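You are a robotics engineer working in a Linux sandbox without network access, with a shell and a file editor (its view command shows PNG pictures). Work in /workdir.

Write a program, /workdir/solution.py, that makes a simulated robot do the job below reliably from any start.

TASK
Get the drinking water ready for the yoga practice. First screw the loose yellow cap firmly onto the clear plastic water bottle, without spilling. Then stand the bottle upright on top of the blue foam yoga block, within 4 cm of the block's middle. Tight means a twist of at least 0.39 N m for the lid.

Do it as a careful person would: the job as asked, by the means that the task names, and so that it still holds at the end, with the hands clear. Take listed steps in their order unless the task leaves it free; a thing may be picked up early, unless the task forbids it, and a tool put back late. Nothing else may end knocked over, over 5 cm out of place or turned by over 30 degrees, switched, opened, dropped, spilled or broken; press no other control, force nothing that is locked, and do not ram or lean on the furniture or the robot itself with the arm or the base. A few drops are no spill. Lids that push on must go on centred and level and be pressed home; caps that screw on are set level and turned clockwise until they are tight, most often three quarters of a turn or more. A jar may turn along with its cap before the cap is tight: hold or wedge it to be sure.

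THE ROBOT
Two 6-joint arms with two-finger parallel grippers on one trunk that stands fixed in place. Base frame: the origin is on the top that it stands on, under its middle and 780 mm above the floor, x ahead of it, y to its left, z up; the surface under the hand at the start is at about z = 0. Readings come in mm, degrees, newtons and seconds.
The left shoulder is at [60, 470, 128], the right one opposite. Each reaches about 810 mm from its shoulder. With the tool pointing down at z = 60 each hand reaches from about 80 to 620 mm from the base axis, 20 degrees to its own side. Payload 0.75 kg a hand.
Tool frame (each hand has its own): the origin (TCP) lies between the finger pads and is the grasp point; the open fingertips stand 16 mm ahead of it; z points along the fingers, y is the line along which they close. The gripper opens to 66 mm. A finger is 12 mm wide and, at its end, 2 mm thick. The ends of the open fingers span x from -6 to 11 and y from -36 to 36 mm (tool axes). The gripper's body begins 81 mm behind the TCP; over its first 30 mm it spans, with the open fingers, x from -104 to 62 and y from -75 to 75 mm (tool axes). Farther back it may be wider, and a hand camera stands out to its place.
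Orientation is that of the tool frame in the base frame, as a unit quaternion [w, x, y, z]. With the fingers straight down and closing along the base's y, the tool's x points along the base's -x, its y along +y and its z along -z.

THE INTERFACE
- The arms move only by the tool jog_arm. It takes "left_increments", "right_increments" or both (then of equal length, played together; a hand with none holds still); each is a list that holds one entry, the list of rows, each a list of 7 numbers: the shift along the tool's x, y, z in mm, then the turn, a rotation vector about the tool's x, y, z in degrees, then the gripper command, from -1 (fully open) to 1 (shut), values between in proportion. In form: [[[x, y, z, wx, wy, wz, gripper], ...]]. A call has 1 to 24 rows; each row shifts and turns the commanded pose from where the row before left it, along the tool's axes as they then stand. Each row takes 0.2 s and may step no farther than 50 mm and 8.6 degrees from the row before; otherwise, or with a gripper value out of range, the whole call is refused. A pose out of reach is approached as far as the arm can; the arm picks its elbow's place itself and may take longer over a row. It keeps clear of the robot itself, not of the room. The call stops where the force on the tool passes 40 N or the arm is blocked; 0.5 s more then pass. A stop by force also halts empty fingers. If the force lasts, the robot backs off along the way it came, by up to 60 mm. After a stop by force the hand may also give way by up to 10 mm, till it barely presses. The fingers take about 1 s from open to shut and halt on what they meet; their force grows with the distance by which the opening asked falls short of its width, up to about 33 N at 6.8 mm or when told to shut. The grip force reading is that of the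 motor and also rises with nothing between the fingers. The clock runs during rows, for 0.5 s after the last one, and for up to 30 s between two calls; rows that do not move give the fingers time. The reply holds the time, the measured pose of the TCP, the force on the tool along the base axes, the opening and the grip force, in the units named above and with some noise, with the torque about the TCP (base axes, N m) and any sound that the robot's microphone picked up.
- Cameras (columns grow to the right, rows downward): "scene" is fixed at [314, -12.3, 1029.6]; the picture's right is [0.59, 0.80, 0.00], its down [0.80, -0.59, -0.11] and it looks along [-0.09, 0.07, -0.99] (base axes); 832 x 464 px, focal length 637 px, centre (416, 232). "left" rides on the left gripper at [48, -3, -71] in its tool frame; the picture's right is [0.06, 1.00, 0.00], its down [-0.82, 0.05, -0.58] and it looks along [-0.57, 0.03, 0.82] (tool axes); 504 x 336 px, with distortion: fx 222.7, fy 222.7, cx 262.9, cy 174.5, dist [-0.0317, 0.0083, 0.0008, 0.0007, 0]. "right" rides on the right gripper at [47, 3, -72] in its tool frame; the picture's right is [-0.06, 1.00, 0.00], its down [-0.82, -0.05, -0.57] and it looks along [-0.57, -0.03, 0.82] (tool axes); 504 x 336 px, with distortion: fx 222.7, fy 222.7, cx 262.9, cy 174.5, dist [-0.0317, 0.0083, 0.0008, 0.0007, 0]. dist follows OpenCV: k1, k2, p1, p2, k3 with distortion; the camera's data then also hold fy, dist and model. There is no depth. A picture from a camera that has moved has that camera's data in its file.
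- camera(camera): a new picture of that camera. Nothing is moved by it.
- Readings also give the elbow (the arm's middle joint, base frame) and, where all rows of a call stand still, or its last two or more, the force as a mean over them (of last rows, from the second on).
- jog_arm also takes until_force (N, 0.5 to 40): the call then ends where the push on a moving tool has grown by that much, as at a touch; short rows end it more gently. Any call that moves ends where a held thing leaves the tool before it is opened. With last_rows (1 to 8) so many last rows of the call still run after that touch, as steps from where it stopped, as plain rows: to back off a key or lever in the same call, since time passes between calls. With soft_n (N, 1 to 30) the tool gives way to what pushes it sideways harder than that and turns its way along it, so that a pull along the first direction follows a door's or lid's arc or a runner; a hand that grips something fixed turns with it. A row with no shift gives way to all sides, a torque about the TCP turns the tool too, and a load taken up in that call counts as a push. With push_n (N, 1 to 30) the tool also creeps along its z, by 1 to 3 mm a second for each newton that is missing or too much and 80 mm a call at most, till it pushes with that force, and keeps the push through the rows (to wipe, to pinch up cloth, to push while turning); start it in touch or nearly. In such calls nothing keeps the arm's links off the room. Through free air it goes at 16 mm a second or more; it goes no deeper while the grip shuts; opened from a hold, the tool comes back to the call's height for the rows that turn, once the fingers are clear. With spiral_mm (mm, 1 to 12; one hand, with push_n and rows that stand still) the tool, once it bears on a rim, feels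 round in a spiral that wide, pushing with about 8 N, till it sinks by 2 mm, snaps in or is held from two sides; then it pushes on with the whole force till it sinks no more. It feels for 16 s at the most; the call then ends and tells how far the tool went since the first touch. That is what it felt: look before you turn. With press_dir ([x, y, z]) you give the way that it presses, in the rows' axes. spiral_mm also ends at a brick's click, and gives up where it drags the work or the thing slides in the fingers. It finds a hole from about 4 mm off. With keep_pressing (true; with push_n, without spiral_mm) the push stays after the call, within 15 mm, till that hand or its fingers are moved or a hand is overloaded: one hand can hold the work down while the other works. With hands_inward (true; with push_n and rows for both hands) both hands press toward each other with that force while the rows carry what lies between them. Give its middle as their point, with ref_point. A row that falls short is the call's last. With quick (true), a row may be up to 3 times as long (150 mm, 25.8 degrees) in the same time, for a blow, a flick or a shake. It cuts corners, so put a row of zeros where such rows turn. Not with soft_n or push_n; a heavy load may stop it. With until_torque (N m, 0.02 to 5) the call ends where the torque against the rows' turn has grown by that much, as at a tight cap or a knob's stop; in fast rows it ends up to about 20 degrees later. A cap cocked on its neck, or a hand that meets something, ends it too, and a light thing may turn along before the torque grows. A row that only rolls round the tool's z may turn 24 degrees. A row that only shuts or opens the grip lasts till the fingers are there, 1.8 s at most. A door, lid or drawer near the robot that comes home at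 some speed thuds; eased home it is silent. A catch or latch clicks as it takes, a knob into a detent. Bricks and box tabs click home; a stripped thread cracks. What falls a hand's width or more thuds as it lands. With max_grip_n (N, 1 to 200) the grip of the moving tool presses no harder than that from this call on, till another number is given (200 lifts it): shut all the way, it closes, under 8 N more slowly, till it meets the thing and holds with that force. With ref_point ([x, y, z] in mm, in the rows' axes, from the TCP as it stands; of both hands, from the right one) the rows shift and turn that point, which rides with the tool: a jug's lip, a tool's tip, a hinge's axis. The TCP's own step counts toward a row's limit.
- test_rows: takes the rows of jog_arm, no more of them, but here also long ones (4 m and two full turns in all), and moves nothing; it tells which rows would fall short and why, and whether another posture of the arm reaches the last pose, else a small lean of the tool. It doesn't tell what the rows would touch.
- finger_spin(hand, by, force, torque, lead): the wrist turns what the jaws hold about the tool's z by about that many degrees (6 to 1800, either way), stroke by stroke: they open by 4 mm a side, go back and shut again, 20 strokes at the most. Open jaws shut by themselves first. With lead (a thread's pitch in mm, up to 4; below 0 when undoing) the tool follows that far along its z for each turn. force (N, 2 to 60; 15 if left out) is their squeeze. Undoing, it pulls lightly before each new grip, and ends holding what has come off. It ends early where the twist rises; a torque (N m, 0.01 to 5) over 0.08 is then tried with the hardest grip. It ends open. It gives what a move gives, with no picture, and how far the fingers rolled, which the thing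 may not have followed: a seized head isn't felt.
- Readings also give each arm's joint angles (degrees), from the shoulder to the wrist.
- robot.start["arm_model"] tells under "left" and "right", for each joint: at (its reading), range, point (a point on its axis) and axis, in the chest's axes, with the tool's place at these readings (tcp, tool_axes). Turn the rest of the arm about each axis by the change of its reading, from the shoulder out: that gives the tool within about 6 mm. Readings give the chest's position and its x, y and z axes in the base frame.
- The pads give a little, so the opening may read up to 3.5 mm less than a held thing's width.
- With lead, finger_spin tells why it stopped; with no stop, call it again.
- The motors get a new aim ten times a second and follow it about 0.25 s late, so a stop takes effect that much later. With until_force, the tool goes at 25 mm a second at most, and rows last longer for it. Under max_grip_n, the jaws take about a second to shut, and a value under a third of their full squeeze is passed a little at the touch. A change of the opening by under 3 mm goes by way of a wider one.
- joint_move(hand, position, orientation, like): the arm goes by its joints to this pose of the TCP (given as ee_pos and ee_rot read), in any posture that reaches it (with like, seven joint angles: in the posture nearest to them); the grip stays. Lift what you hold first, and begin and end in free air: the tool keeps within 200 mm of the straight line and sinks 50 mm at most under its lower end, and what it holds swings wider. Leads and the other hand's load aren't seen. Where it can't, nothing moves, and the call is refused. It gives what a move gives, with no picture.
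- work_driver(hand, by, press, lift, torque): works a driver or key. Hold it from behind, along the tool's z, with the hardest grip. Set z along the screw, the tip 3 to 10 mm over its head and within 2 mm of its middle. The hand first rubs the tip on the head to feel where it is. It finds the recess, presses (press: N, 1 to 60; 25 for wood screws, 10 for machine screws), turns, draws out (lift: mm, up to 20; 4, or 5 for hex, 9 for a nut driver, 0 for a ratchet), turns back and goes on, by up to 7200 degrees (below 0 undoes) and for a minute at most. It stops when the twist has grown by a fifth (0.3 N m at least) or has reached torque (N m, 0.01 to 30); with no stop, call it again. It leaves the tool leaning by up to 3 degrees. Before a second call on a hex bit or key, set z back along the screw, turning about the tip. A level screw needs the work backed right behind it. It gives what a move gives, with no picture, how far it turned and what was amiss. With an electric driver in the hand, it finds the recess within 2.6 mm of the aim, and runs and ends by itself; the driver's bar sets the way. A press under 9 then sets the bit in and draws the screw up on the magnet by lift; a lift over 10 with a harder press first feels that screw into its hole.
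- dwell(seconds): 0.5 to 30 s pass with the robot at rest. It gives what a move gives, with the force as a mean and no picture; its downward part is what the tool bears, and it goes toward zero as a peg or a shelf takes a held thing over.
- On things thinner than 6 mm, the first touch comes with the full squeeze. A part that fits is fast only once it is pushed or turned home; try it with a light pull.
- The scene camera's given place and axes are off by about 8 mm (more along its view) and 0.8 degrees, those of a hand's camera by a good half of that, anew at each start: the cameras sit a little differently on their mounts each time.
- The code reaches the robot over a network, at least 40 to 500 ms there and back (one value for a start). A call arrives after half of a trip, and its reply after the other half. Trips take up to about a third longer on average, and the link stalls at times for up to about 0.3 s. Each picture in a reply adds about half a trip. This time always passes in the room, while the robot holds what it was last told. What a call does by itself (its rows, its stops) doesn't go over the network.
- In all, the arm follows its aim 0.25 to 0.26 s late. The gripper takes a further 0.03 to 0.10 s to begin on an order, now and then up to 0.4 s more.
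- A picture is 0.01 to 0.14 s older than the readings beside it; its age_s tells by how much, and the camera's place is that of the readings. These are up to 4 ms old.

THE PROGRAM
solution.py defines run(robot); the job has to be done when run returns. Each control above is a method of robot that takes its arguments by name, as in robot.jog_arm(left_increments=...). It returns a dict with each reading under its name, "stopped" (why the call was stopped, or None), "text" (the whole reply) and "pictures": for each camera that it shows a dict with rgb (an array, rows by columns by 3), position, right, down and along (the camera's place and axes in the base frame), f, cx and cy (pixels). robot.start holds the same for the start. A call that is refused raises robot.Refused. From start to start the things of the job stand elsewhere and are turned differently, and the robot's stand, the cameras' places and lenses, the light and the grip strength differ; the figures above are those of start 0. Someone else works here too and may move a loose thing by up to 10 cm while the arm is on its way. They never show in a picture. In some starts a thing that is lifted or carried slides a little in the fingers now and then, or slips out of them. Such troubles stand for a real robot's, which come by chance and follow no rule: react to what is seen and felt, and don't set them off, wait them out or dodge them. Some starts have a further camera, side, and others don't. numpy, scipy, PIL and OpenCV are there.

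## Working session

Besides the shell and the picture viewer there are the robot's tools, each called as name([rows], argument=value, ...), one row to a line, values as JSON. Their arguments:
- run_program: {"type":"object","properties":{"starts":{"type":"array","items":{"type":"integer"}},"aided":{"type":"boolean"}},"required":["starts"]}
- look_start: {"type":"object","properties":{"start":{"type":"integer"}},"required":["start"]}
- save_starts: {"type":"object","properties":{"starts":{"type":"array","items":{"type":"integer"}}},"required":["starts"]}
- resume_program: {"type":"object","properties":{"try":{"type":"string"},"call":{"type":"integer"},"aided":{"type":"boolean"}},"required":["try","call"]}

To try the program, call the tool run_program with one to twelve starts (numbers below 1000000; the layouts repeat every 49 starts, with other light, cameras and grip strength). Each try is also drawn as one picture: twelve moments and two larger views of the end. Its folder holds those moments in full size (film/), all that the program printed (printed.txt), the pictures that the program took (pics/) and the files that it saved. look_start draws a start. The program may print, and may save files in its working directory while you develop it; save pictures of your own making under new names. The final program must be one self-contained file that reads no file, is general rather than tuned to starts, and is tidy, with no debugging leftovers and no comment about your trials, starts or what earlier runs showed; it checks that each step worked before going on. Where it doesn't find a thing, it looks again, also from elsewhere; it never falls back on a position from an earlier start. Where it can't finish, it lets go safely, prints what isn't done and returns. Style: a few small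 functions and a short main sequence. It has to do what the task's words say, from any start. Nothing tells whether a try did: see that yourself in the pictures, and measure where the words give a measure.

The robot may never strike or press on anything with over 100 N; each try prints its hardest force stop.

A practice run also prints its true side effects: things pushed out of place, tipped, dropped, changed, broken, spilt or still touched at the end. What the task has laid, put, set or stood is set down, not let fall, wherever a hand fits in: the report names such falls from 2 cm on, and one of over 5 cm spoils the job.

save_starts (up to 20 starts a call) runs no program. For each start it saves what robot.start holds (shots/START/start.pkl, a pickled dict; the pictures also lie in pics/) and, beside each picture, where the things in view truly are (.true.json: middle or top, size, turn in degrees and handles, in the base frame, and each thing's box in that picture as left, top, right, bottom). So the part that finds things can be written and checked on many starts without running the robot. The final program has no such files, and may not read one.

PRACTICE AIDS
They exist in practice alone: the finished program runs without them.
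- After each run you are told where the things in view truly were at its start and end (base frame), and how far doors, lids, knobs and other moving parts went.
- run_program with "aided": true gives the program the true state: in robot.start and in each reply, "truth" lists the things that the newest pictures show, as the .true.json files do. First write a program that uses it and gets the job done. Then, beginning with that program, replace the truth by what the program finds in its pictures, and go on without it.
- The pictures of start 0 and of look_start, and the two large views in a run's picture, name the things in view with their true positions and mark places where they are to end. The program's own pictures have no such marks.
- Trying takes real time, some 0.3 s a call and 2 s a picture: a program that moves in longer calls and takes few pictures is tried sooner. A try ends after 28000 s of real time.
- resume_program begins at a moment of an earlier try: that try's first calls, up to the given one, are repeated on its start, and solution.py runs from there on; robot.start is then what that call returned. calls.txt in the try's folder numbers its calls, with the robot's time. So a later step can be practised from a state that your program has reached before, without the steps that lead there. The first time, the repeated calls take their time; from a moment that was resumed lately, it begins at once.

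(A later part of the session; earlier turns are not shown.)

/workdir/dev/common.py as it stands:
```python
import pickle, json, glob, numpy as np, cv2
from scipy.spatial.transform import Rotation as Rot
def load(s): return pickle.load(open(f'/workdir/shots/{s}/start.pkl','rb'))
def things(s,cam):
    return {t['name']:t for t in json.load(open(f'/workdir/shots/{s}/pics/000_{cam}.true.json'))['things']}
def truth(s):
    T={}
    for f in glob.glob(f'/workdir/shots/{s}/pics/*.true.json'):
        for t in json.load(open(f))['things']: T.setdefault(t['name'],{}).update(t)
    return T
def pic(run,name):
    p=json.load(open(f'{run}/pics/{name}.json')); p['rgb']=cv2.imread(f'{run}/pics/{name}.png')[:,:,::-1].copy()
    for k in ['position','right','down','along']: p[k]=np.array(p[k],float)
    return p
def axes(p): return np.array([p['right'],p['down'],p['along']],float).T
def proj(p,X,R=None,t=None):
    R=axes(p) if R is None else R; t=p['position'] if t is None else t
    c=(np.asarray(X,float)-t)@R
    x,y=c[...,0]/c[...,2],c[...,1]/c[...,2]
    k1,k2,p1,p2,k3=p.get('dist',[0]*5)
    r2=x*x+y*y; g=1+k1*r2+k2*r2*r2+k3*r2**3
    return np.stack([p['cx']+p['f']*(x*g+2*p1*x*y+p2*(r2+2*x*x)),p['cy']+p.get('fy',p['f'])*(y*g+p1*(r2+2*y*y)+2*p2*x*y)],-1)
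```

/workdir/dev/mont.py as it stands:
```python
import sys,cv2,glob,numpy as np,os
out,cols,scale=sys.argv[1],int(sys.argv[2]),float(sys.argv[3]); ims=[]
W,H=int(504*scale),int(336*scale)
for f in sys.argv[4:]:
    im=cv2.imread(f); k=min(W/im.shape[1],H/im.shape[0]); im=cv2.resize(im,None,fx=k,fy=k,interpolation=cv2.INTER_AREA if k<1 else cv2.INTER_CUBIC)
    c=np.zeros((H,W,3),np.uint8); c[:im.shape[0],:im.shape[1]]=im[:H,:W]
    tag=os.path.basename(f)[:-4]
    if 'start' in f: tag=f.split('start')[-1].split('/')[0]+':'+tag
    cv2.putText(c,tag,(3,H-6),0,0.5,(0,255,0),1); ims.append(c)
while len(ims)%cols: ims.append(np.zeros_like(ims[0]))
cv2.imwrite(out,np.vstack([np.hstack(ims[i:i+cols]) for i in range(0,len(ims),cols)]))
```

View /workdir/dev/sheet0.png

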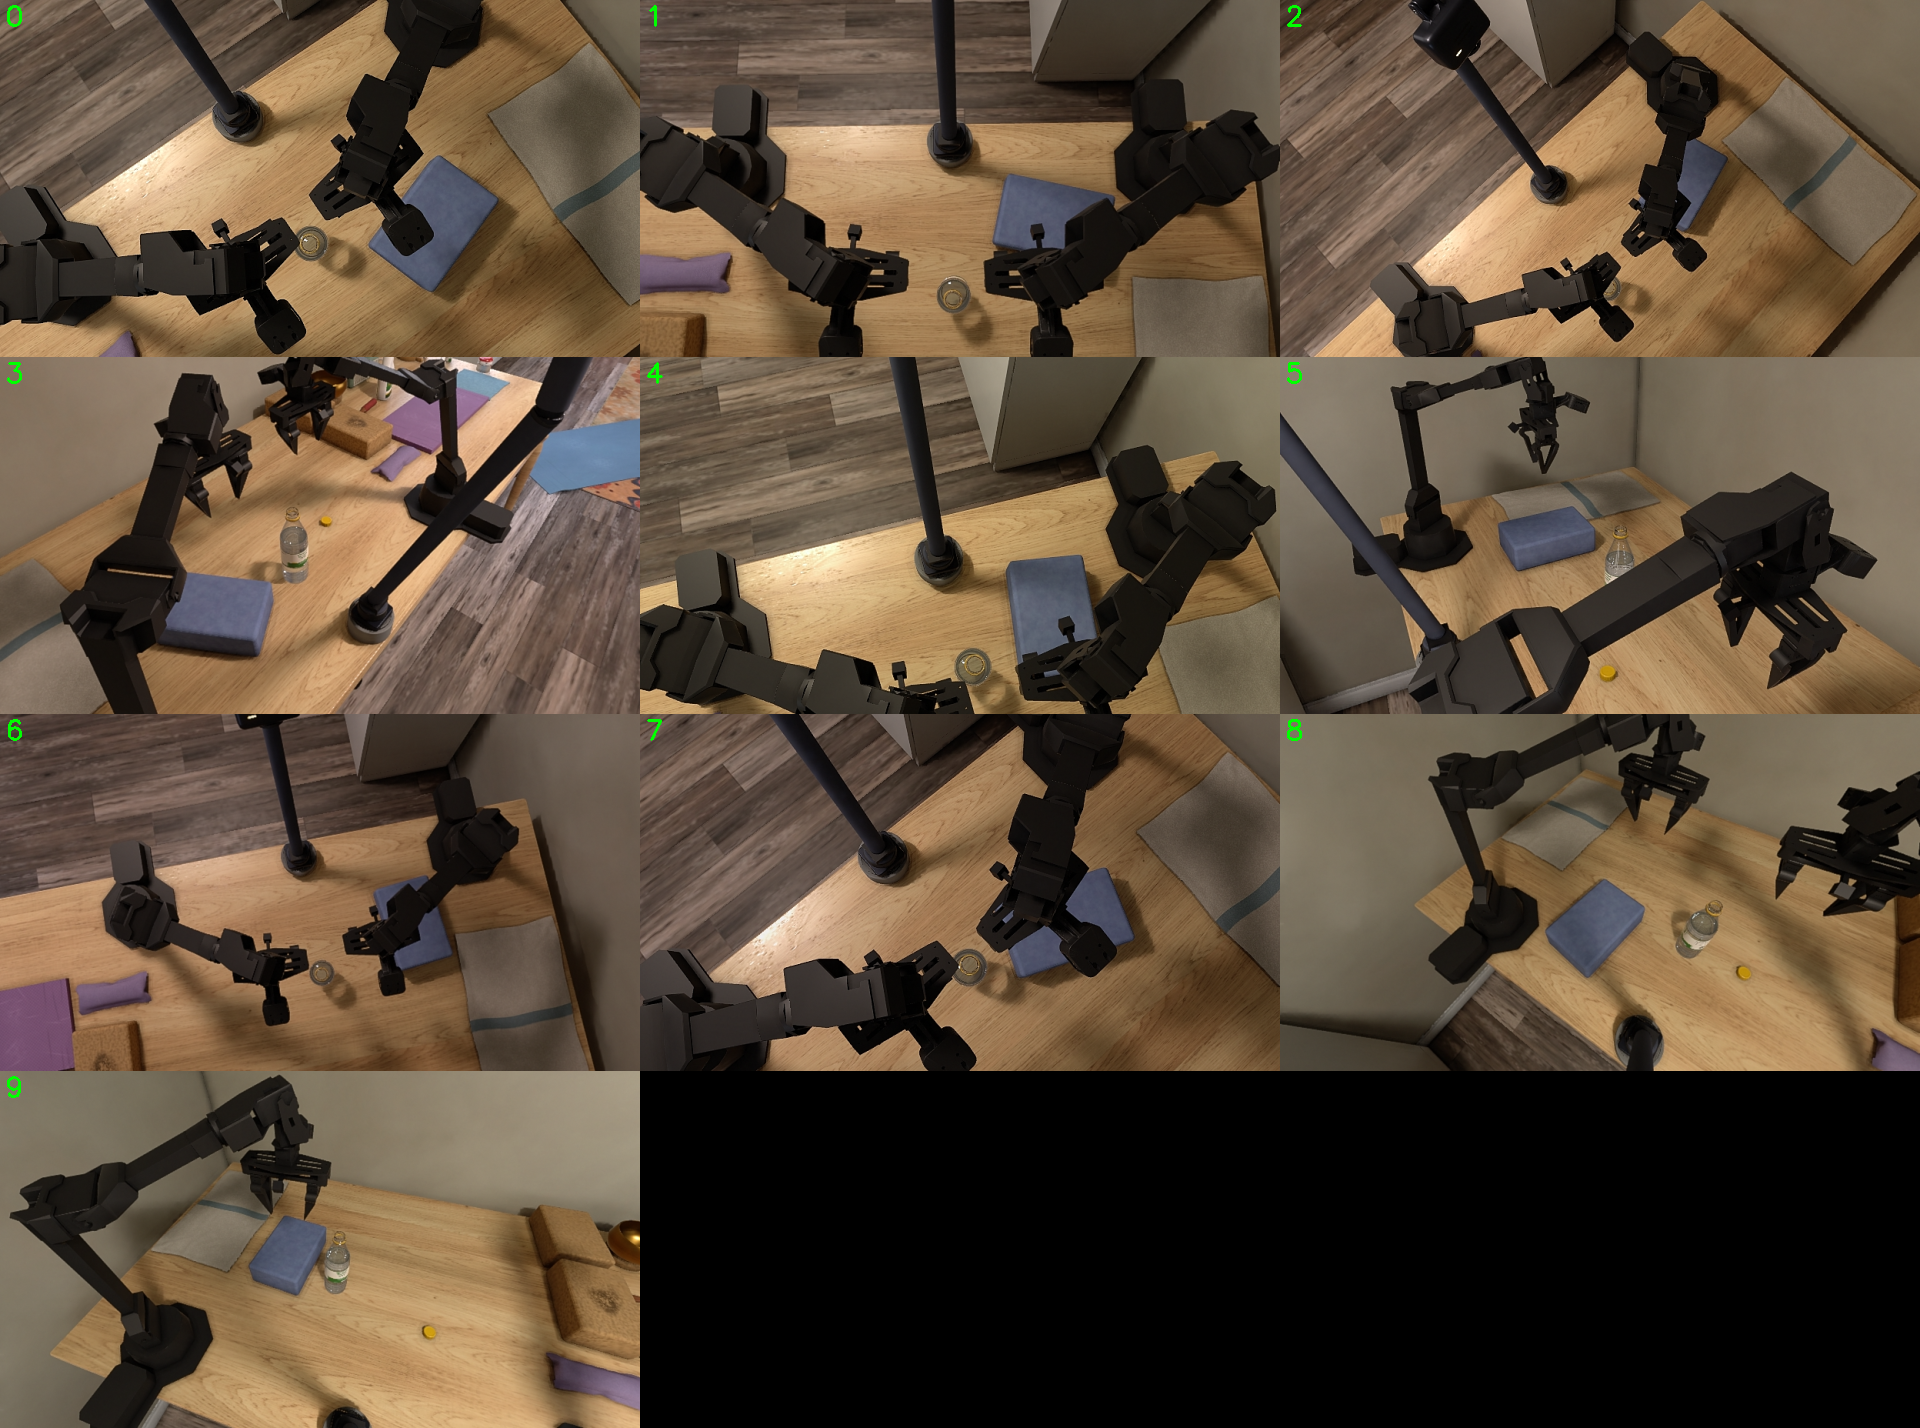

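```bash
cd /workdir/dev; cat tips.py; python3 -c "
from common import *
for s in range(40):
    d=load(s); T=truth(s)
    g=lambda n:(T[n]['centre'],T[n].get('yaw')) if n in T else None
    print(s,list(d['pictures']),'B',g('water bottle'),'C',g('lid'),'K',g('foam yoga block'),'L',d['left_ee_pos'][:2],'R',d['right_ee_pos'][:2], 'f',round(d['pictures']['scene']['f']), d['pictures']['scene']['rgb'].shape)
print(truth(0))
"
```

```text
from common import *
from vis0 import *
from scipy.optimize import minimize
np.set_printoptions(precision=2,suppress=True,linewidth=200)
def toolcam(d,h):
    p=d['pictures'][h]; q=d[h+'_ee_rot']; R=Rot.from_quat(q[1:]+q[:1]).as_matrix(); t=np.array(d[h+'_ee_pos'])
    o=dict(p); o['position']=R.T@(p['position']-t)
    for k in('right','down','along'): o[k]=R.T@p[k]
    return o
def edges(m,w):
    xh,xl,th,sl,su=m; P=[];N=[]
    for s in(1,-1):
        y=s*w/2
        for a,b,n,k in [((xl,y,16),(xl-30*sl,y,-14),(-.7,-s*.7,0),12),((xh,y+s*th,16),(xh+30*.2,y+s*(th+30*su),-14),(.7,0,.7),12),((xl,y,16),(xh,y,16),(0,-s,0),6)]:
            for f in np.linspace(.12,.88,k): P.append(np.array(a)*(1-f)+np.array(b)*f); N.append(n)
    return np.array(P),np.array(N,float)
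def dark(p): return cv2.GaussianBlur(np.clip(p['rgb'].astype(np.float32).max(2),20,110),(0,0),.8)
def score(p,im,P,N,T): return (sample(im,project(p,P+.6*N-T[:,None]))-sample(im,project(p,P-.6*N-T[:,None]))).mean(1)
def best(p,im,P,N):
    t=np.zeros(3)
    for r,n in[(9,25),(1,7),(.4,7),(.15,7)]:
        g=np.linspace(-r,r,n); T=t+np.stack(np.meshgrid(g,g,g),-1).reshape(-1,3); s=score(p,im,P,N,T); t=T[s.argmax()]
    return t,s.max()
D=[(s,h,toolcam(load(s),h),load(s)[h+'_width']) for s in range(40) for h in('left','right')]
IM=[dark(x[2]) for x in D]
m=np.array([6,-6,2,.18,.35])
for it in range(5):
    R=[best(p,im,*edges(m,w)) for (s,h,p,w),im in zip(D,IM)]; T=np.array([r[0] for r in R]); S=np.array([r[1] for r in R])
    print(m,'mean',T.mean(0),'sd',T.std(0),'score',S.mean(),S.min())
    T2=T-[np.median(T[:,0])*.5,0,0]*np.array(it<4)
    f=lambda m:-sum(score(p,im,*edges(m,w),t[None])[0] for (s,h,p,w),im,t in list(zip(D,IM,T))[::3])
    m=minimize(f,m,method='Nelder-Mead',options=dict(maxfev=150)).x
print(T[::2].mean(0),T[1::2].mean(0),np.abs(T).max(0))
ims=[]
for i in list(np.argsort(S)[:4])+[1,3,5,7]:
    s,h,p,w=D[i]; P,N=edges(m,w); im=cv2.resize(p['rgb'][:,:,::-1],None,fx=3,fy=3,interpolation=cv2.INTER_CUBIC)
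    for q in project(p,P-T[i]): cv2.circle(im,tuple(np.round(q*3+1).astype(int)),1,(0,255,0),-1)
    ims.append(im[330:600,360:1230]); print(s,h,T[i],S[i])
cv2.imwrite('m.png',np.vstack([np.hstack(ims[i:i+2]) for i in range(0,8,2)]))
0 ['scene', 'right', 'left'] B ([303.0, -24.0, 107.0], 123.0) C ([280.0, -150.0, 7.0], -90.0) K ([409.0, 196.0, 38.0], -73.0) L [274.4, 95.7] R [272.1, -101.7] f 637 (464, 832, 3)
1 ['scene', 'right', 'left'] B ([319.0, 6.0, 107.0], -167.0) C ([280.0, -200.0, 7.0], -90.0) K ([175.0, 215.0, 38.0], 77.0) L [263.9, 121.6] R [262.0, -123.5] f 599 (464, 832, 3)
2 ['scene', 'right', 'left'] B ([307.0, -80.0, 107.0], 121.0) C ([230.0, -150.0, 7.0], -90.0) K ([249.0, 262.0, 38.0], 104.0) L [281.5, 71.7] R [267.4, -112.4] f 637 (464, 832, 3)
3 ['scene', 'right', 'left', 'side'] B ([224.0, -5.0, 107.0], -99.0) C ([280.0, -200.0, 7.0], -90.0) K ([270.0, 208.0, 38.0], -149.0) L [257.5, 135.1] R [268.5, -109.9] f 521 (464, 832, 3)
4 ['scene', 'right', 'left'] B ([228.0, 7.0, 107.0], 178.0) C ([230.0, -200.0, 7.0], -90.0) K ([173.0, 187.0, 38.0], -9.0) L [267.1, 114.7] R [272.4, -99.4] f 637 (464, 832, 3)
5 ['scene', 'right', 'left', 'side'] B ([398.0, 22.0, 107.0], -88.0) C ([280.0, -150.0, 7.0], -90.0) K ([345.0, 334.0, 38.0], 0.0) L [292.8, 199.9] R [300.7, -470.1] f 637 (464, 832, 3)
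6 ['scene', 'right', 'left'] B ([326.0, 3.0, 107.0], 174.0) C ([280.0, -200.0, 7.0], -90.0) K ([243.0, 270.0, 38.0], -175.0) L [259.9, 128.9] R [278.1, -85.3] f 637 (464, 832, 3)
7 ['scene', 'right', 'left'] B ([282.0, -18.0, 107.0], 75.0) C ([280.0, -150.0, 7.0], -90.0) K ([334.0, 179.0, 38.0], -112.0) L [277.6, 85.5] R [264.3, -119.1] f 637 (464, 832, 3)
8 ['scene', 'right', 'left', 'side'] B ([269.0, -6.0, 107.0], -155.0) C ([280.0, -150.0, 7.0], -90.0) K ([177.0, 223.0, 38.0], 171.0) L [307.9, 176.8] R [269.0, -108.7] f 334 (464, 832, 3)
9 ['scene', 'right', 'left', 'side'] B ([349.0, 117.0, 107.0], -50.0) C None K ([398.0, 272.0, 38.0], -4.0) L [286.7, 208.1] R [300.2, -469.9] f 349 (464, 832, 3)
10 ['scene', 'right', 'left'] B ([433.0, 32.0, 107.0], 13.0) C ([280.0, -150.0, 7.0], -90.0) K ([224.0, 148.0, 38.0], 149.0) L [260.6, 128.4] R [279.6, -79.9] f 520 (464, 832, 3)
11 ['scene', 'right', 'left'] B ([374.0, -52.0, 107.0], -5.0) C ([280.0, -200.0, 7.0], -90.0) K ([191.0, 95.0, 38.0], 165.0) L [300.3, 470.1] R [300.3, -189.3] f 637 (464, 832, 3)
12 ['scene', 'right', 'left'] B ([297.0, -26.0, 107.0], -179.0) C ([230.0, -200.0, 7.0], -90.0) K ([270.0, 184.0, 38.0], -36.0) L [276.9, 87.6] R [305.2, -179.7] f 637 (464, 832, 3)
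13 ['scene', 'right', 'left'] B ([411.0, -73.0, 107.0], 121.0) C ([230.0, -200.0, 7.0], -90.0) K ([159.0, 230.0, 38.0], 5.0) L [277.3, 86.2] R [306.3, -178.8] f 294 (464, 832, 3)
14 ['scene', 'right', 'left', 'side'] B ([233.0, -32.0, 107.0], -93.0) C ([230.0, -200.0, 7.0], -90.0) K ([280.0, 215.0, 38.0], -61.0) L [280.5, 73.9] R [255.0, -138.7] f 614 (464, 832, 3)
15 ['scene', 'right', 'left'] B ([353.0, -55.0, 107.0], 96.0) C ([280.0, -200.0, 7.0], -90.0) K ([255.0, 156.0, 38.0], 50.0) L [274.9, 95.0] R [309.2, -173.4] f 354 (464, 832, 3)
16 ['scene', 'right', 'left'] B ([303.0, -22.0, 107.0], 96.0) C ([230.0, -200.0, 7.0], -90.0) K ([147.0, 199.0, 38.0], 110.0) L [280.1, 77.9] R [305.9, -179.6] f 637 (464, 832, 3)
17 ['scene', 'right', 'left'] B ([386.0, -212.0, 107.0], 35.0) C ([280.0, -200.0, 7.0], -90.0) K ([447.0, 173.0, 38.0], -6.0) L [300.2, 470.5] R [315.6, -275.3] f 491 (464, 832, 3)
18 ['scene', 'right', 'left', 'side'] B ([425.0, -65.0, 107.0], 47.0) C ([230.0, -200.0, 7.0], -90.0) K ([369.0, 162.0, 38.0], -2.0) L [272.2, 101.6] R [288.9, -205.3] f 601 (464, 832, 3)
19 ['scene', 'right', 'left', 'side'] B ([270.0, -116.0, 107.0], -80.0) C ([280.0, -200.0, 7.0], -90.0) K ([273.0, 192.0, 38.0], 94.0) L [300.3, 470.2] R [279.9, -217.7] f 364 (464, 832, 3)
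20 ['scene', 'right', 'left', 'side'] B ([163.0, -142.0, 107.0], -162.0) C ([230.0, -250.0, 7.0], -90.0) K ([359.0, 126.0, 38.0], 166.0) L [300.9, 469.6] R [327.8, -324.5] f 313 (464, 832, 3)
21 ['scene', 'right', 'left', 'side'] B ([187.0, -36.0, 107.0], -150.0) C ([230.0, -200.0, 7.0], -90.0) K ([346.0, 141.0, 38.0], 166.0) L [300.6, 469.3] R [294.1, -198.0] f 287 (464, 832, 3)
22 ['scene', 'right', 'left'] B ([169.0, -74.0, 107.0], 37.0) C ([230.0, -150.0, 7.0], -90.0) K ([285.0, 98.0, 38.0], -162.0) L [300.2, 470.3] R [311.0, -280.5] f 637 (464, 832, 3)
23 ['scene', 'right', 'left'] B ([329.0, -76.0, 107.0], -14.0) C ([280.0, -250.0, 7.0], -90.0) K ([409.0, 149.0, 38.0], 157.0) L [300.7, 469.9] R [277.8, -220.1] f 637 (464, 832, 3)
24 ['scene', 'right', 'left'] B ([333.0, -91.0, 107.0], 166.0) C ([230.0, -150.0, 7.0], -90.0) K ([316.0, 230.0, 38.0], 40.0) L [271.3, 103.6] R [260.7, -128.2] f 637 (464, 832, 3)
25 ['scene', 'right', 'left', 'side'] B ([453.0, -96.0, 107.0], 106.0) C ([280.0, -150.0, 7.0], -90.0) K ([248.0, 232.0, 38.0], 120.0) L [278.5, 81.8] R [260.3, -129.2] f 637 (464, 832, 3)
26 ['scene', 'right', 'left'] B ([387.0, -8.0, 107.0], 146.0) C ([280.0, -200.0, 7.0], -90.0) K ([306.0, 198.0, 38.0], 108.0) L [278.4, 84.4] R [271.4, -103.5] f 637 (464, 832, 3)
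27 ['scene', 'right', 'left'] B ([416.0, -19.0, 107.0], 130.0) C ([280.0, -200.0, 7.0], -90.0) K ([191.0, 260.0, 38.0], -76.0) L [255.6, 137.9] R [269.9, -106.7] f 637 (464, 832, 3)
28 ['scene', 'right', 'left'] B ([339.0, -1.0, 107.0], 46.0) C ([280.0, -200.0, 7.0], -90.0) K ([172.0, 232.0, 38.0], -28.0) L [308.5, 174.6] R [277.9, -83.2] f 637 (464, 832, 3)
29 ['scene', 'right', 'left'] B ([469.0, 17.0, 107.0], 85.0) C ([280.0, -150.0, 7.0], -90.0) K ([232.0, 261.0, 38.0], -82.0) L [261.4, 126.4] R [277.2, -87.1] f 488 (464, 832, 3)
30 ['scene', 'right', 'left', 'side'] B ([381.0, -30.0, 107.0], -20.0) C ([280.0, -150.0, 7.0], -90.0) K ([397.0, 184.0, 38.0], -41.0) L [273.6, 98.2] R [307.9, -175.7] f 290 (464, 832, 3)
31 ['scene', 'right', 'left'] B ([444.0, -63.0, 107.0], 31.0) C ([280.0, -200.0, 7.0], -90.0) K ([254.0, 169.0, 38.0], 27.0) L [300.5, 469.6] R [257.8, -133.1] f 488 (464, 832, 3)
32 ['scene', 'right', 'left', 'side'] B ([409.0, -106.0, 107.0], -56.0) C ([280.0, -200.0, 7.0], -90.0) K ([217.0, 171.0, 38.0], 95.0) L [300.1, 469.5] R [291.0, -202.0] f 281 (464, 832, 3)
33 ['scene', 'right', 'left', 'side'] B ([380.0, 23.0, 107.0], -74.0) C ([230.0, -150.0, 7.0], -90.0) K ([111.0, 199.0, 38.0], 27.0) L [268.3, 111.8] R [278.3, -82.9] f 286 (464, 832, 3)
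34 ['scene', 'right', 'left', 'side'] B ([354.0, -75.0, 107.0], -79.0) C ([280.0, -150.0, 7.0], -90.0) K ([236.0, 215.0, 38.0], 69.0) L [268.8, 111.4] R [256.6, -135.3] f 313 (464, 832, 3)
35 ['scene', 'right', 'left'] B ([190.0, -90.0, 107.0], 168.0) C ([230.0, -200.0, 7.0], -90.0) K ([378.0, 153.0, 38.0], -18.0) L [300.6, 470.2] R [271.6, -227.0] f 637 (464, 832, 3)
36 ['scene', 'right', 'left'] B ([356.0, -84.0, 107.0], -2.0) C ([230.0, -200.0, 7.0], -90.0) K ([110.0, 205.0, 38.0], -63.0) L [300.9, 469.8] R [294.6, -197.0] f 637 (464, 832, 3)
37 ['scene', 'right', 'left'] B ([477.0, -52.0, 107.0], -173.0) C ([280.0, -200.0, 7.0], -90.0) K ([199.0, 251.0, 38.0], -12.0) L [268.5, 110.4] R [309.4, -172.6] f 637 (464, 832, 3)
38 ['scene', 'right', 'left', 'side'] B ([369.0, -266.0, 107.0], 135.0) C ([280.0, -250.0, 7.0], -90.0) K ([345.0, 32.0, 38.0], -137.0) L [300.6, 470.4] R [263.0, -366.8] f 551 (464, 832, 3)
39 ['scene', 'right', 'left', 'side'] B ([356.0, -103.0, 107.0], -166.0) C ([280.0, -250.0, 7.0], -90.0) K ([440.0, 130.0, 38.0], 70.0) L [300.4, 470.3] R [298.3, -191.6] f 287 (464, 832, 3)
{'water bottle': {'name': 'water bottle', 'centre': [303.0, -24.0, 107.0], 'size': [64.0, 64.0, 213.0], 'yaw': 123.0, 'tilt': 0, 'foot_top_z': [0.0, 213.0], 'box': [87, 40, 198, 133]}, 'foam yoga block': {'name': 'foam yoga block', 'centre': [409.0, 196.0, 38.0], 'size': [228.0, 150.0, 76.0], 'yaw': -73.0, 'tilt': 0, 'foot_top_z': [0.0, 76.0], 'box': [235, 76, 389, 195]}, 'lid': {'name': 'lid', 'centre': [280.0, -150.0, 7.0], 'size': [32.0, 32.0, 13.0], 'yaw': -90.0, 'tilt': 0, 'foot_top_z': [0.0, 13.0], 'box': [73, 30, 101, 56]}}
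```

```bash
cd /workdir; df -h . | tail -1; ls runs/011_start8 runs/011_start8/pics | head -30; cat runs/009_start8/pics/013_left.json 2>/dev/null | head -50; ls runs/009_start8/pics | head; tail -5 runs/009_start8/calls.txt | cut -c1-200; du -sh runs/009_start8
```

```text
/dev/vda        252G  1.6G   80G   2% /
runs/011_start8:
calls.txt
film
film.png
pics
printed.txt
solution.py

runs/011_start8/pics:
079_right.json
079_right.png
081_right.json
081_right.png
083_right.json
083_right.png
085_right.json
085_right.png
088_right.json
088_right.png
093_right.json
093_right.png
095_right.json
095_right.png
097_right.json
097_right.png
100_right.json
100_right.png
102_right.json
102_right.png
104_right.json
000_left.json
000_left.png
000_right.json
000_right.png
000_scene.json
000_scene.png
000_side.json
000_side.png
005_right.json
005_right.png
54 78.0 s jog_arm
55 78.2 s camera
56 78.6 s camera
57 79.0 s camera
58 79.3 s camera
9.2M	runs/009_start8
```

```bash
cd /workdir/dev; python3 mont.py m.png 3 1.0 ../shots/0/pics/000_left.png ../shots/0/pics/000_right.png ../shots/9/pics/000_right.png ../runs/009_start8/pics/0[23]*_left.png; ls ../runs/009_start8/pics/*_left.png; python3 -c "
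from common import *
import numpy as np
print(np.ptp([load(s)['arm_model']['left'][0]['point'] if isinstance(load(s)['arm_model']['left'],list) else 0 for s in range(40)],axis=0)); print(load(0)['arm_model']['left']); print(np.ptp([load(s)['chest position'] for s in range(40)],axis=0))"
```

```text
../runs/009_start8/pics/000_left.png
../runs/009_start8/pics/032_left.png
../runs/009_start8/pics/035_left.png
../runs/009_start8/pics/039_left.png
../runs/009_start8/pics/045_left.png
../runs/009_start8/pics/050_left.png
../runs/009_start8/pics/053_left.png
../runs/009_start8/pics/055_left.png
../runs/009_start8/pics/061_left.png
../runs/009_start8/pics/068_left.png
0
{'at': [60.19, 21.42, 0.0, 42.13, 0.01, 117.11, 60.15], 'range': [[-175.0, 175.0], [-104.0, 70.0], [0.0, 0.0], [2.0, 178.0], [-175.0, 175.0], [-105.0, 126.0], [-175.0, 175.0]], 'point': [[60.0, 470.0, -48.0], [60.0, 470.0, 0.0], [60.0, 470.0, 0.0], [142.0, 326.8, 257.6], [231.0, 171.5, 346.7], [275.5, 93.8, 391.2], [274.9, 94.8, 286.5]], 'axis': [[0.0, 0.0, -1.0], [0.8677, 0.4971, 0.0], [0.0, 0.0, 0.0], [0.8677, 0.4971, 0.0], [-0.4451, 0.7768, -0.4454], [0.8677, 0.497, -0.0002], [0.0058, -0.0098, 0.9999]], 'slides': [False, False, False, False, False, False, False], 'tcp': [274.4, 95.8, 191.5], 'tool_axes': [[-1.0, -0.0001, 0.005], [0.0, 1.0, 0.0098], [-0.005, 0.0098, -0.9999]]}
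[0.4 0.4 0.4]
```

View /workdir/dev/m.png

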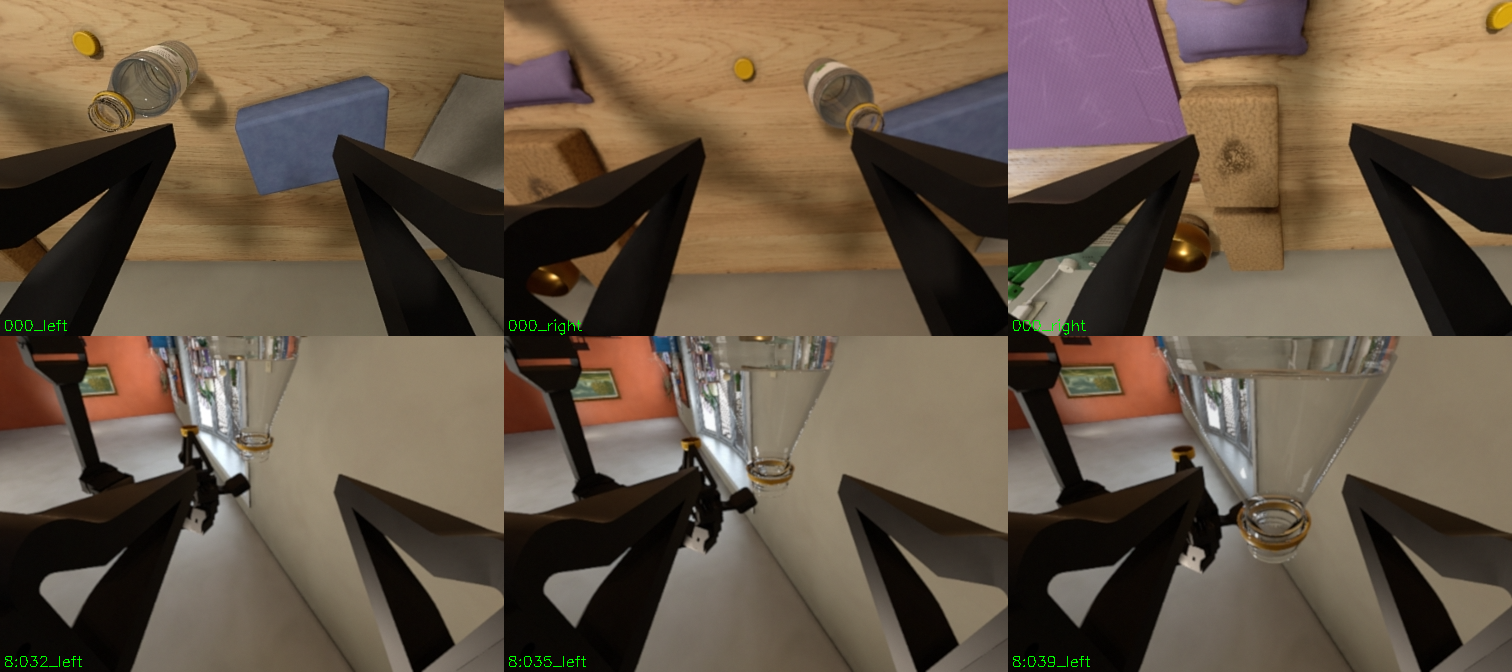

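```bash
mkdir -p /workdir/dev/a && cd /workdir/dev/a && cat > arm.py <<'EOF'
import cv2
import numpy as np
from scipy.spatial.transform import Rotation

UP = np.array([0.0, 0.0, 1.0])
SHOULDER = {"left": np.array([60.0, 470.0]), "right": np.array([60.0, -470.0])}
OPEN = 66
RING_Z, NECK_Z, HOLD_Z, BLOCK_Z = 199, 184, 153, 76


class Failed(Exception):
    """A step did not work."""


def length(v):
    return np.linalg.norm(v, axis=-1)


def bearing(v):
    return np.degrees(np.arctan2(v[1], v[0]))


def toward(angle):
    return np.array([np.cos(np.radians(angle)), np.sin(np.radians(angle))])


def turned(rotvec):
    return Rotation.from_rotvec(rotvec, degrees=True).as_matrix()


def tool(yaw, pitch):
    """Tool axes for a heading and a pitch (0 is level, 90 straight down)."""
    return turned([0, 0, yaw]) @ turned([0, 90 + pitch, 0])


class Arm:
    """One arm, steered by its readings, which both arms share."""

    def __init__(self, robot, side, readings):
        self.robot, self.side, self.readings = robot, side, readings
        self.shoulder, self.opening = SHOULDER[side], OPEN

    def read(self, name):
        return np.array(self.readings[f"{self.side}_{name}"])

    @property
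    def pos(self):
        return self.read("ee_pos")

    @property
    def rot(self):
        return Rotation.from_quat(np.roll(self.read("ee_rot"), -1)).as_matrix()

    def jog(self, rows, **options):
        rows = [[*map(float, row), 1 - 2 * self.opening / OPEN] for row in rows]
        for i in range(0, len(rows), 24):
            reply = self.robot.jog_arm(**{f"{self.side}_increments": [rows[i:i + 24]]}, **options)
            self.readings.update(reply)
            if reply["stopped"]:
                break
        return reply

    def shift(self, delta, turn=(0, 0, 0), pace=30, **options):
        """Shifts and turns the hand, both in base axes, by at most pace mm a row."""
        n = int(max(length(delta) / pace, length(turn) / min(7, pace / 3))) + 1
        step, twist = np.divide(delta, n), np.divide(turn, n)
        axes = [turned(twist * i) @ self.rot for i in range(n)]
        return self.jog([[*step @ a, *twist @ a] for a in axes], **options)

    def move(self, pos, rot, within=1.5, pace=30):
        for _ in range(6):
            delta = pos - self.pos
            turn = Rotation.from_matrix(rot @ self.rot.T).as_rotvec(degrees=True)
            if length(delta) < within and length(turn) < max(1, within / 2):
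                return
            if self.shift(delta, turn, pace)["stopped"]:
                raise Failed(f"the {self.side} arm met something")

    def swing(self, pos, rot):
        """Goes by the joints, between the level and the downward posture of the wrist."""
        heading = bearing(pos[:2] - self.shoulder) * (1 if self.side == "right" else -1)
        like = [heading, -20, 0, 140, 0, -30, 0] if rot[2, 2] > -0.3 else [heading, 0, 0, 70, 0, 90, 0]
        quat = np.roll(Rotation.from_matrix(rot).as_quat(), 1)
        self.readings.update(self.robot.joint_move(
            hand=self.side, position=pos.tolist(), orientation=quat.tolist(), like=[float(q) for q in like]))

    def grip(self, opening):
        self.opening = opening
        self.jog([[0] * 6] * 2)
        return float(self.read("width"))

    def look(self):
        return self.robot.camera(camera=self.side)["pictures"][self.side]

    def out(self, heading, reach, z):
        return np.r_[self.shoulder + reach * toward(heading), z]


def level(xy):
    """Level axes of the left hand at xy; near the shoulder they turn so that the elbow stays forward."""
    away = xy - SHOULDER["left"]
    return tool(bearing(away) - np.clip((400 - length(away)) / 3, 0, 50), 0)
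EOF
cat > hook.py <<'EOF'


import pickle
np.set_printoptions(precision=1, suppress=True, linewidth=220)
class Spy:
    def __init__(s, robot):
        s._r = robot; s.start = robot.start; s.Refused = robot.Refused; s.truth = {}; s.last = dict(robot.start); s.tag = 'start'; s.n = 0; s.log = []
        s._note('start', {}, robot.start)
    def _note(s, name, kw, r):
        for t in r.get('truth') or []: s.truth[t['name']] = dict(t, n=s.n)
        s.last.update({k: v for k, v in r.items() if k.startswith(('left_', 'right_')) or k == 't'})
        pics = {c: dict(p, rgb=cv2.imencode('.png', p['rgb'])[1]) for c, p in (r.get('pictures') or {}).items()}
        extra = {k: v for k, v in r.items() if not k.startswith(('left_', 'right_', 'chest')) and k not in ('t', 'text', 'pictures', 'truth', 'arm_model') and v}
        s.log.append(dict(n=s.n, call=name, tag=s.tag, kw=kw, pics=pics, truth=dict(s.truth), extra=extra, text=r.get('text'), read={k: v for k, v in s.last.items() if k.startswith(('left_', 'right_')) or k == 't'}))
        extra = {k: v for k, v in extra.items() if 'joints allow' not in k and 'joints allow' not in str(v)}
        if extra and name != 'start': print('   !', s.n, name, str(extra)[:230])
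        s.n += 1
    def __getattr__(s, name):
        def call(**kw):
            r = getattr(s._r, name)(**kw); s._note(name, kw, r); return r
        return call
    def tell(s, tag, h=None):
        g = lambda k: (s.truth[k]['centre'], s.truth[k].get('yaw'), s.truth[k].get('tilt')) if k in s.truth else None
        print(s.n - 1, tag, *( [np.array(s.last[h + '_ee_pos']), 'w', s.last[h + '_width'], 'Mz', s.last[h + '_moment'][2], 'q7', s.last[h + '_joint angles'][6]] if h else []), 'B', g('water bottle'), 'C', g('lid'))
_run = run
def run(robot):
    global SPY
    SPY = Spy(robot)
    try: _run(SPY)
    finally: pickle.dump(SPY.log, open('log.pkl', 'wb'))
EOF
cat > aided1.py <<'EOF'


def T(name): return np.array(SPY.truth[name]['centre'])
def pics(tag, *cams):
    SPY.tag = tag
    for c in cams:
        if c in SPY.start['pictures']: SPY.camera(camera=c)
    SPY.tag = ''
def ring(): 
    t = SPY.truth['water bottle']; return np.array(t['centre'][:2])
def spot_for(bottle, cap, block):
    g = np.stack(np.meshgrid(np.arange(100., 500, 5), np.arange(-330., 60, 5)), -1).reshape(-1, 2)
    over = lambda x: np.maximum(x, 0)
    cost = length(g - bottle) + 10 * (over(length(g - SHOULDER['right']) - 440) + over(length(g - SHOULDER['left']) - 700) + over(200 - length(g))) + 40 * (over(135 - length(g - cap)) + over(190 - length(g - block)))
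    return g[cost.argmin()]
def lift_neck(left, xy, base=0):
    left.move(np.r_[xy, base + NECK_Z], level(xy), pace=10); pics('neck', 'left')
    w = left.grip(0); SPY.tell('neck', 'left')
    left.move(np.r_[xy, base + 208], level(xy), within=3, pace=6); pics('lifted', 'left'); SPY.tell('lifted', 'left')
def set_down(left):
    left.shift([0, 0, -45], pace=3, until_force=8); pics('down', 'left'); SPY.tell('down', 'left')
    left.grip(OPEN); pics('released', 'left'); SPY.tell('released', 'left')
def run(robot):
    readings = dict(robot.start)
    left, right = Arm(robot, 'left', readings), Arm(robot, 'right', readings)
    for arm in (left, right): arm.move(arm.out(0, 240, 326), tool(0, 90), within=15, pace=45)
    pics('park', 'scene', 'side', 'right')
    for arm, h in ((left, -52), (right, 52)): arm.move(arm.out(h, 260, 380), tool(h, 75), within=15, pace=45)
    pics('lookout', 'scene', 'side', 'left', 'right')
    xy = ring(); h = bearing(xy - left.shoulder)
    left.swing(left.out(h, 330, 200), tool(h, 0)); SPY.tell('level', 'left')
    for back in (150, 70):
        for _ in range(2):
            xy = ring(); h = bearing(xy - left.shoulder)
            left.move(np.r_[xy - back * toward(h), NECK_Z], tool(h, 0), within=3); pics(f'back{back}', 'left')
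            if length(ring() - xy) < 10: break
            SPY.tell('MOVED', 'left')
    lift_neck(left, xy)
    spot = spot_for(xy, T('lid')[:2], T('foam yoga block')[:2]); print('spot', spot)
    left.move(np.r_[spot, 208], level(spot), within=3, pace=10); pics('carried', 'left'); SPY.tell('carried', 'left')
    set_down(left)
    xy = ring(); left.move(np.r_[xy, HOLD_Z], level(xy), pace=8); pics('hold', 'left'); left.grip(0)
    left.shift([0, 0, -8]); pics('held', 'left'); SPY.tell('held', 'left')
    cap = T('lid')[:2]
    for z in (170, 170, 50):
        h = bearing(cap - right.shoulder)
        yaw = h + np.clip((bearing(cap - xy) - h + 180) % 360 - 180, -140, 140)
        if z == 170 and right.pos[2] > 300: right.move(np.r_[cap, 280], tool(h, 90), within=15); right.jog([[0, 0, 0, 0, 0, (h - yaw) / 10]] * 10)
        right.move(np.r_[cap, z], tool(yaw, 90)); pics(f'cap{z}', 'right')
        if length(T('lid')[:2] - cap) > 10: SPY.tell('MOVED', 'right')
        cap = T('lid')[:2]
    right.grip(50); right.move(np.r_[cap, 28], tool(yaw, 90), pace=8); pics('cap28', 'right')
    right.shift([0, 0, -22], pace=2, until_force=8); SPY.tell('touch', 'right'); zt = right.pos[2]
    right.move(np.r_[cap, zt + 2.5], tool(yaw, 90), within=1); right.grip(0); pics('capgrip', 'right'); SPY.tell('capgrip', 'right')
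    right.move(np.r_[cap, 290], tool(yaw, 90), within=10, pace=20); pics('capup', 'right'); SPY.tell('capup', 'right')
    xy = ring(); h = bearing(xy - right.shoulder)
    right.jog([[0, 0, 0, 0, 0, (-140 - right.read('joint angles')[6]) / 14]] * 14)
    for z in (310, 275, 250, 238):
        right.move(np.r_[xy, z], tool(h + 140, 90), within=1, pace=20); pics(f'hover{z}', 'right')
    pics('hover238', 'left'); SPY.tell('hover', 'right')
    r = right.jog([[0] * 6] * 5, push_n=8, spiral_mm=4); pics('seated', 'right', 'left'); SPY.tell('seated', 'right')
    total = 0
    for stroke in range(4):
        q = right.read('joint angles')[6]
        while abs(right.read('moment')[2]) < 0.62 and right.read('joint angles')[6] < 150:
            if abs(right.read('moment')[2]) < 0.25:
                n = int(min(24, (160 - right.read('joint angles')[6]) / 6)); right.jog([[0, 0, 0.05, 0, 0, 6]] * n, until_torque=0.2)
            else: right.jog([[0, 0, 0, 0, 0, 3]])
            pics('turn', 'right'); SPY.tell('turn', 'right')
            if SPY.n > 220: break
        total += right.read('joint angles')[6] - q
        if abs(right.read('moment')[2]) >= 0.62 or SPY.n > 220: break
        right.grip(46); right.jog([[0, 0, 0, 0, 0, -24]] * 10); right.grip(0)
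    print('total', total)
    right.jog([[0, 0, 0, 0, 0, -10]]); right.grip(50); right.shift([0, 0, 60], pace=15); pics('capped', 'right', 'left'); SPY.tell('capped', 'right')
    right.jog([[0, 0, 0, 0, 0, -right.read('joint angles')[6] / 8]] * 8); right.grip(OPEN)
    right.move(right.out(60, 330, 380), tool(60, 60), within=15)
    left.shift([0, 0, 8]); left.grip(OPEN); pics('free', 'left', 'right', 'scene', 'side'); SPY.tell('free', 'left')
    lift_neck(left, ring())
    left.move(np.r_[left.pos[:2], 288], left.rot, within=5, pace=12)
    for _ in range(2):
        k = T('foam yoga block')[:2]
        left.move(np.r_[k, 288], level(k), within=3, pace=15)
        h = bearing(k - right.shoulder); right.move(right.out(h, np.clip(length(k - right.shoulder) - 330, 260, 450), 380), tool(h, 60), within=15)
        pics('overblock', 'left', 'right', 'scene', 'side'); SPY.tell('overblock', 'left'); print(left.read('joint angles'), left.read('elbow'))
        if length(k - T('foam yoga block')[:2]) < 10: break
        print('MOVED block')
    set_down(left)
    left.move(np.r_[k, 345], level(k), within=8, pace=15)
    left.move(left.out(-15, 440, 380), tool(-15, 0), within=15)
    pics('end', 'right', 'scene', 'side'); SPY.tell('end', 'left'); print(T('foam yoga block'))
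EOF
cat arm.py aided1.py hook.py > ../../solution.py
```

```text
(no output)
```

run_program(starts=[1], aided=true)

```text
start 1: the program crashed; ended at 34 s after 30 calls; force stops 0; side effects: water bottle tipped; spilled 113 ml or g; something was spilt; picture: runs/013_start1/film.png
truly, at the start (base frame, mm): water bottle middle [319.0, 6.0, 107.0], turned -167.0 degrees; foam yoga block middle [175.0, 215.0, 38.0], turned 77.0 degrees; lid middle [280.0, -200.0, 7.0], turned -90.0 degrees
truly, at the end (base frame, mm): water bottle middle [281.0, -39.0, 104.0], turned 173.0 degrees; foam yoga block middle [175.0, 215.0, 38.0], turned 77.0 degrees; lid middle [280.0, -200.0, 7.0], turned -90.0 degrees
10 level [222.5 180.1 193.2] w 66.0 Mz 0.01 q7 0.3 B ([319.0, 6.0, 107.0], -167.0, 0) C ([280.0, -200.0, 7.0], -90.0, 0)
22 neck [318.6   6.4 188. ] w 28.1 Mz 0.11 q7 0.4 B ([325.0, 10.0, 108.0], -167.0, 4) C ([280.0, -200.0, 7.0], -90.0, 0)
29 lifted [318.2   6.  217.3] w 23.7 Mz 0.08 q7 0.2 B ([325.0, 6.0, 108.0], -171.0, 3) C ([280.0, -200.0, 7.0], -90.0, 0)
spot [240. -70.]
   ! 30 jog_arm {'stopped': 'stopped in row 11 (left hand): the held thing left the tool; the commanded pose is now the measured one', 'stopped in row 11 (left hand)': 'the held thing left the tool; the commanded pose is now the measured one'}
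Traceback (most recent call last):
  File "solution.py", line 222, in run
    try: _run(SPY)
         ~~~~^^^^^
  File "solution.py", line 142, in run
    left.move(np.r_[spot, 208], level(spot), within=3, pace=10); pics('carried', 'left'); SPY.tell('carried', 'left')
    ~~~~~~~~~^^^^^^^^^^^^^^^^^^^^^^^^^^^^^^^^^^^^^^^^^^^^^^^^^^
  File "solution.py", line 77, in move
    raise Failed(f"the {self.side} arm met something")
<run_path>.Failed: the left arm met something
```

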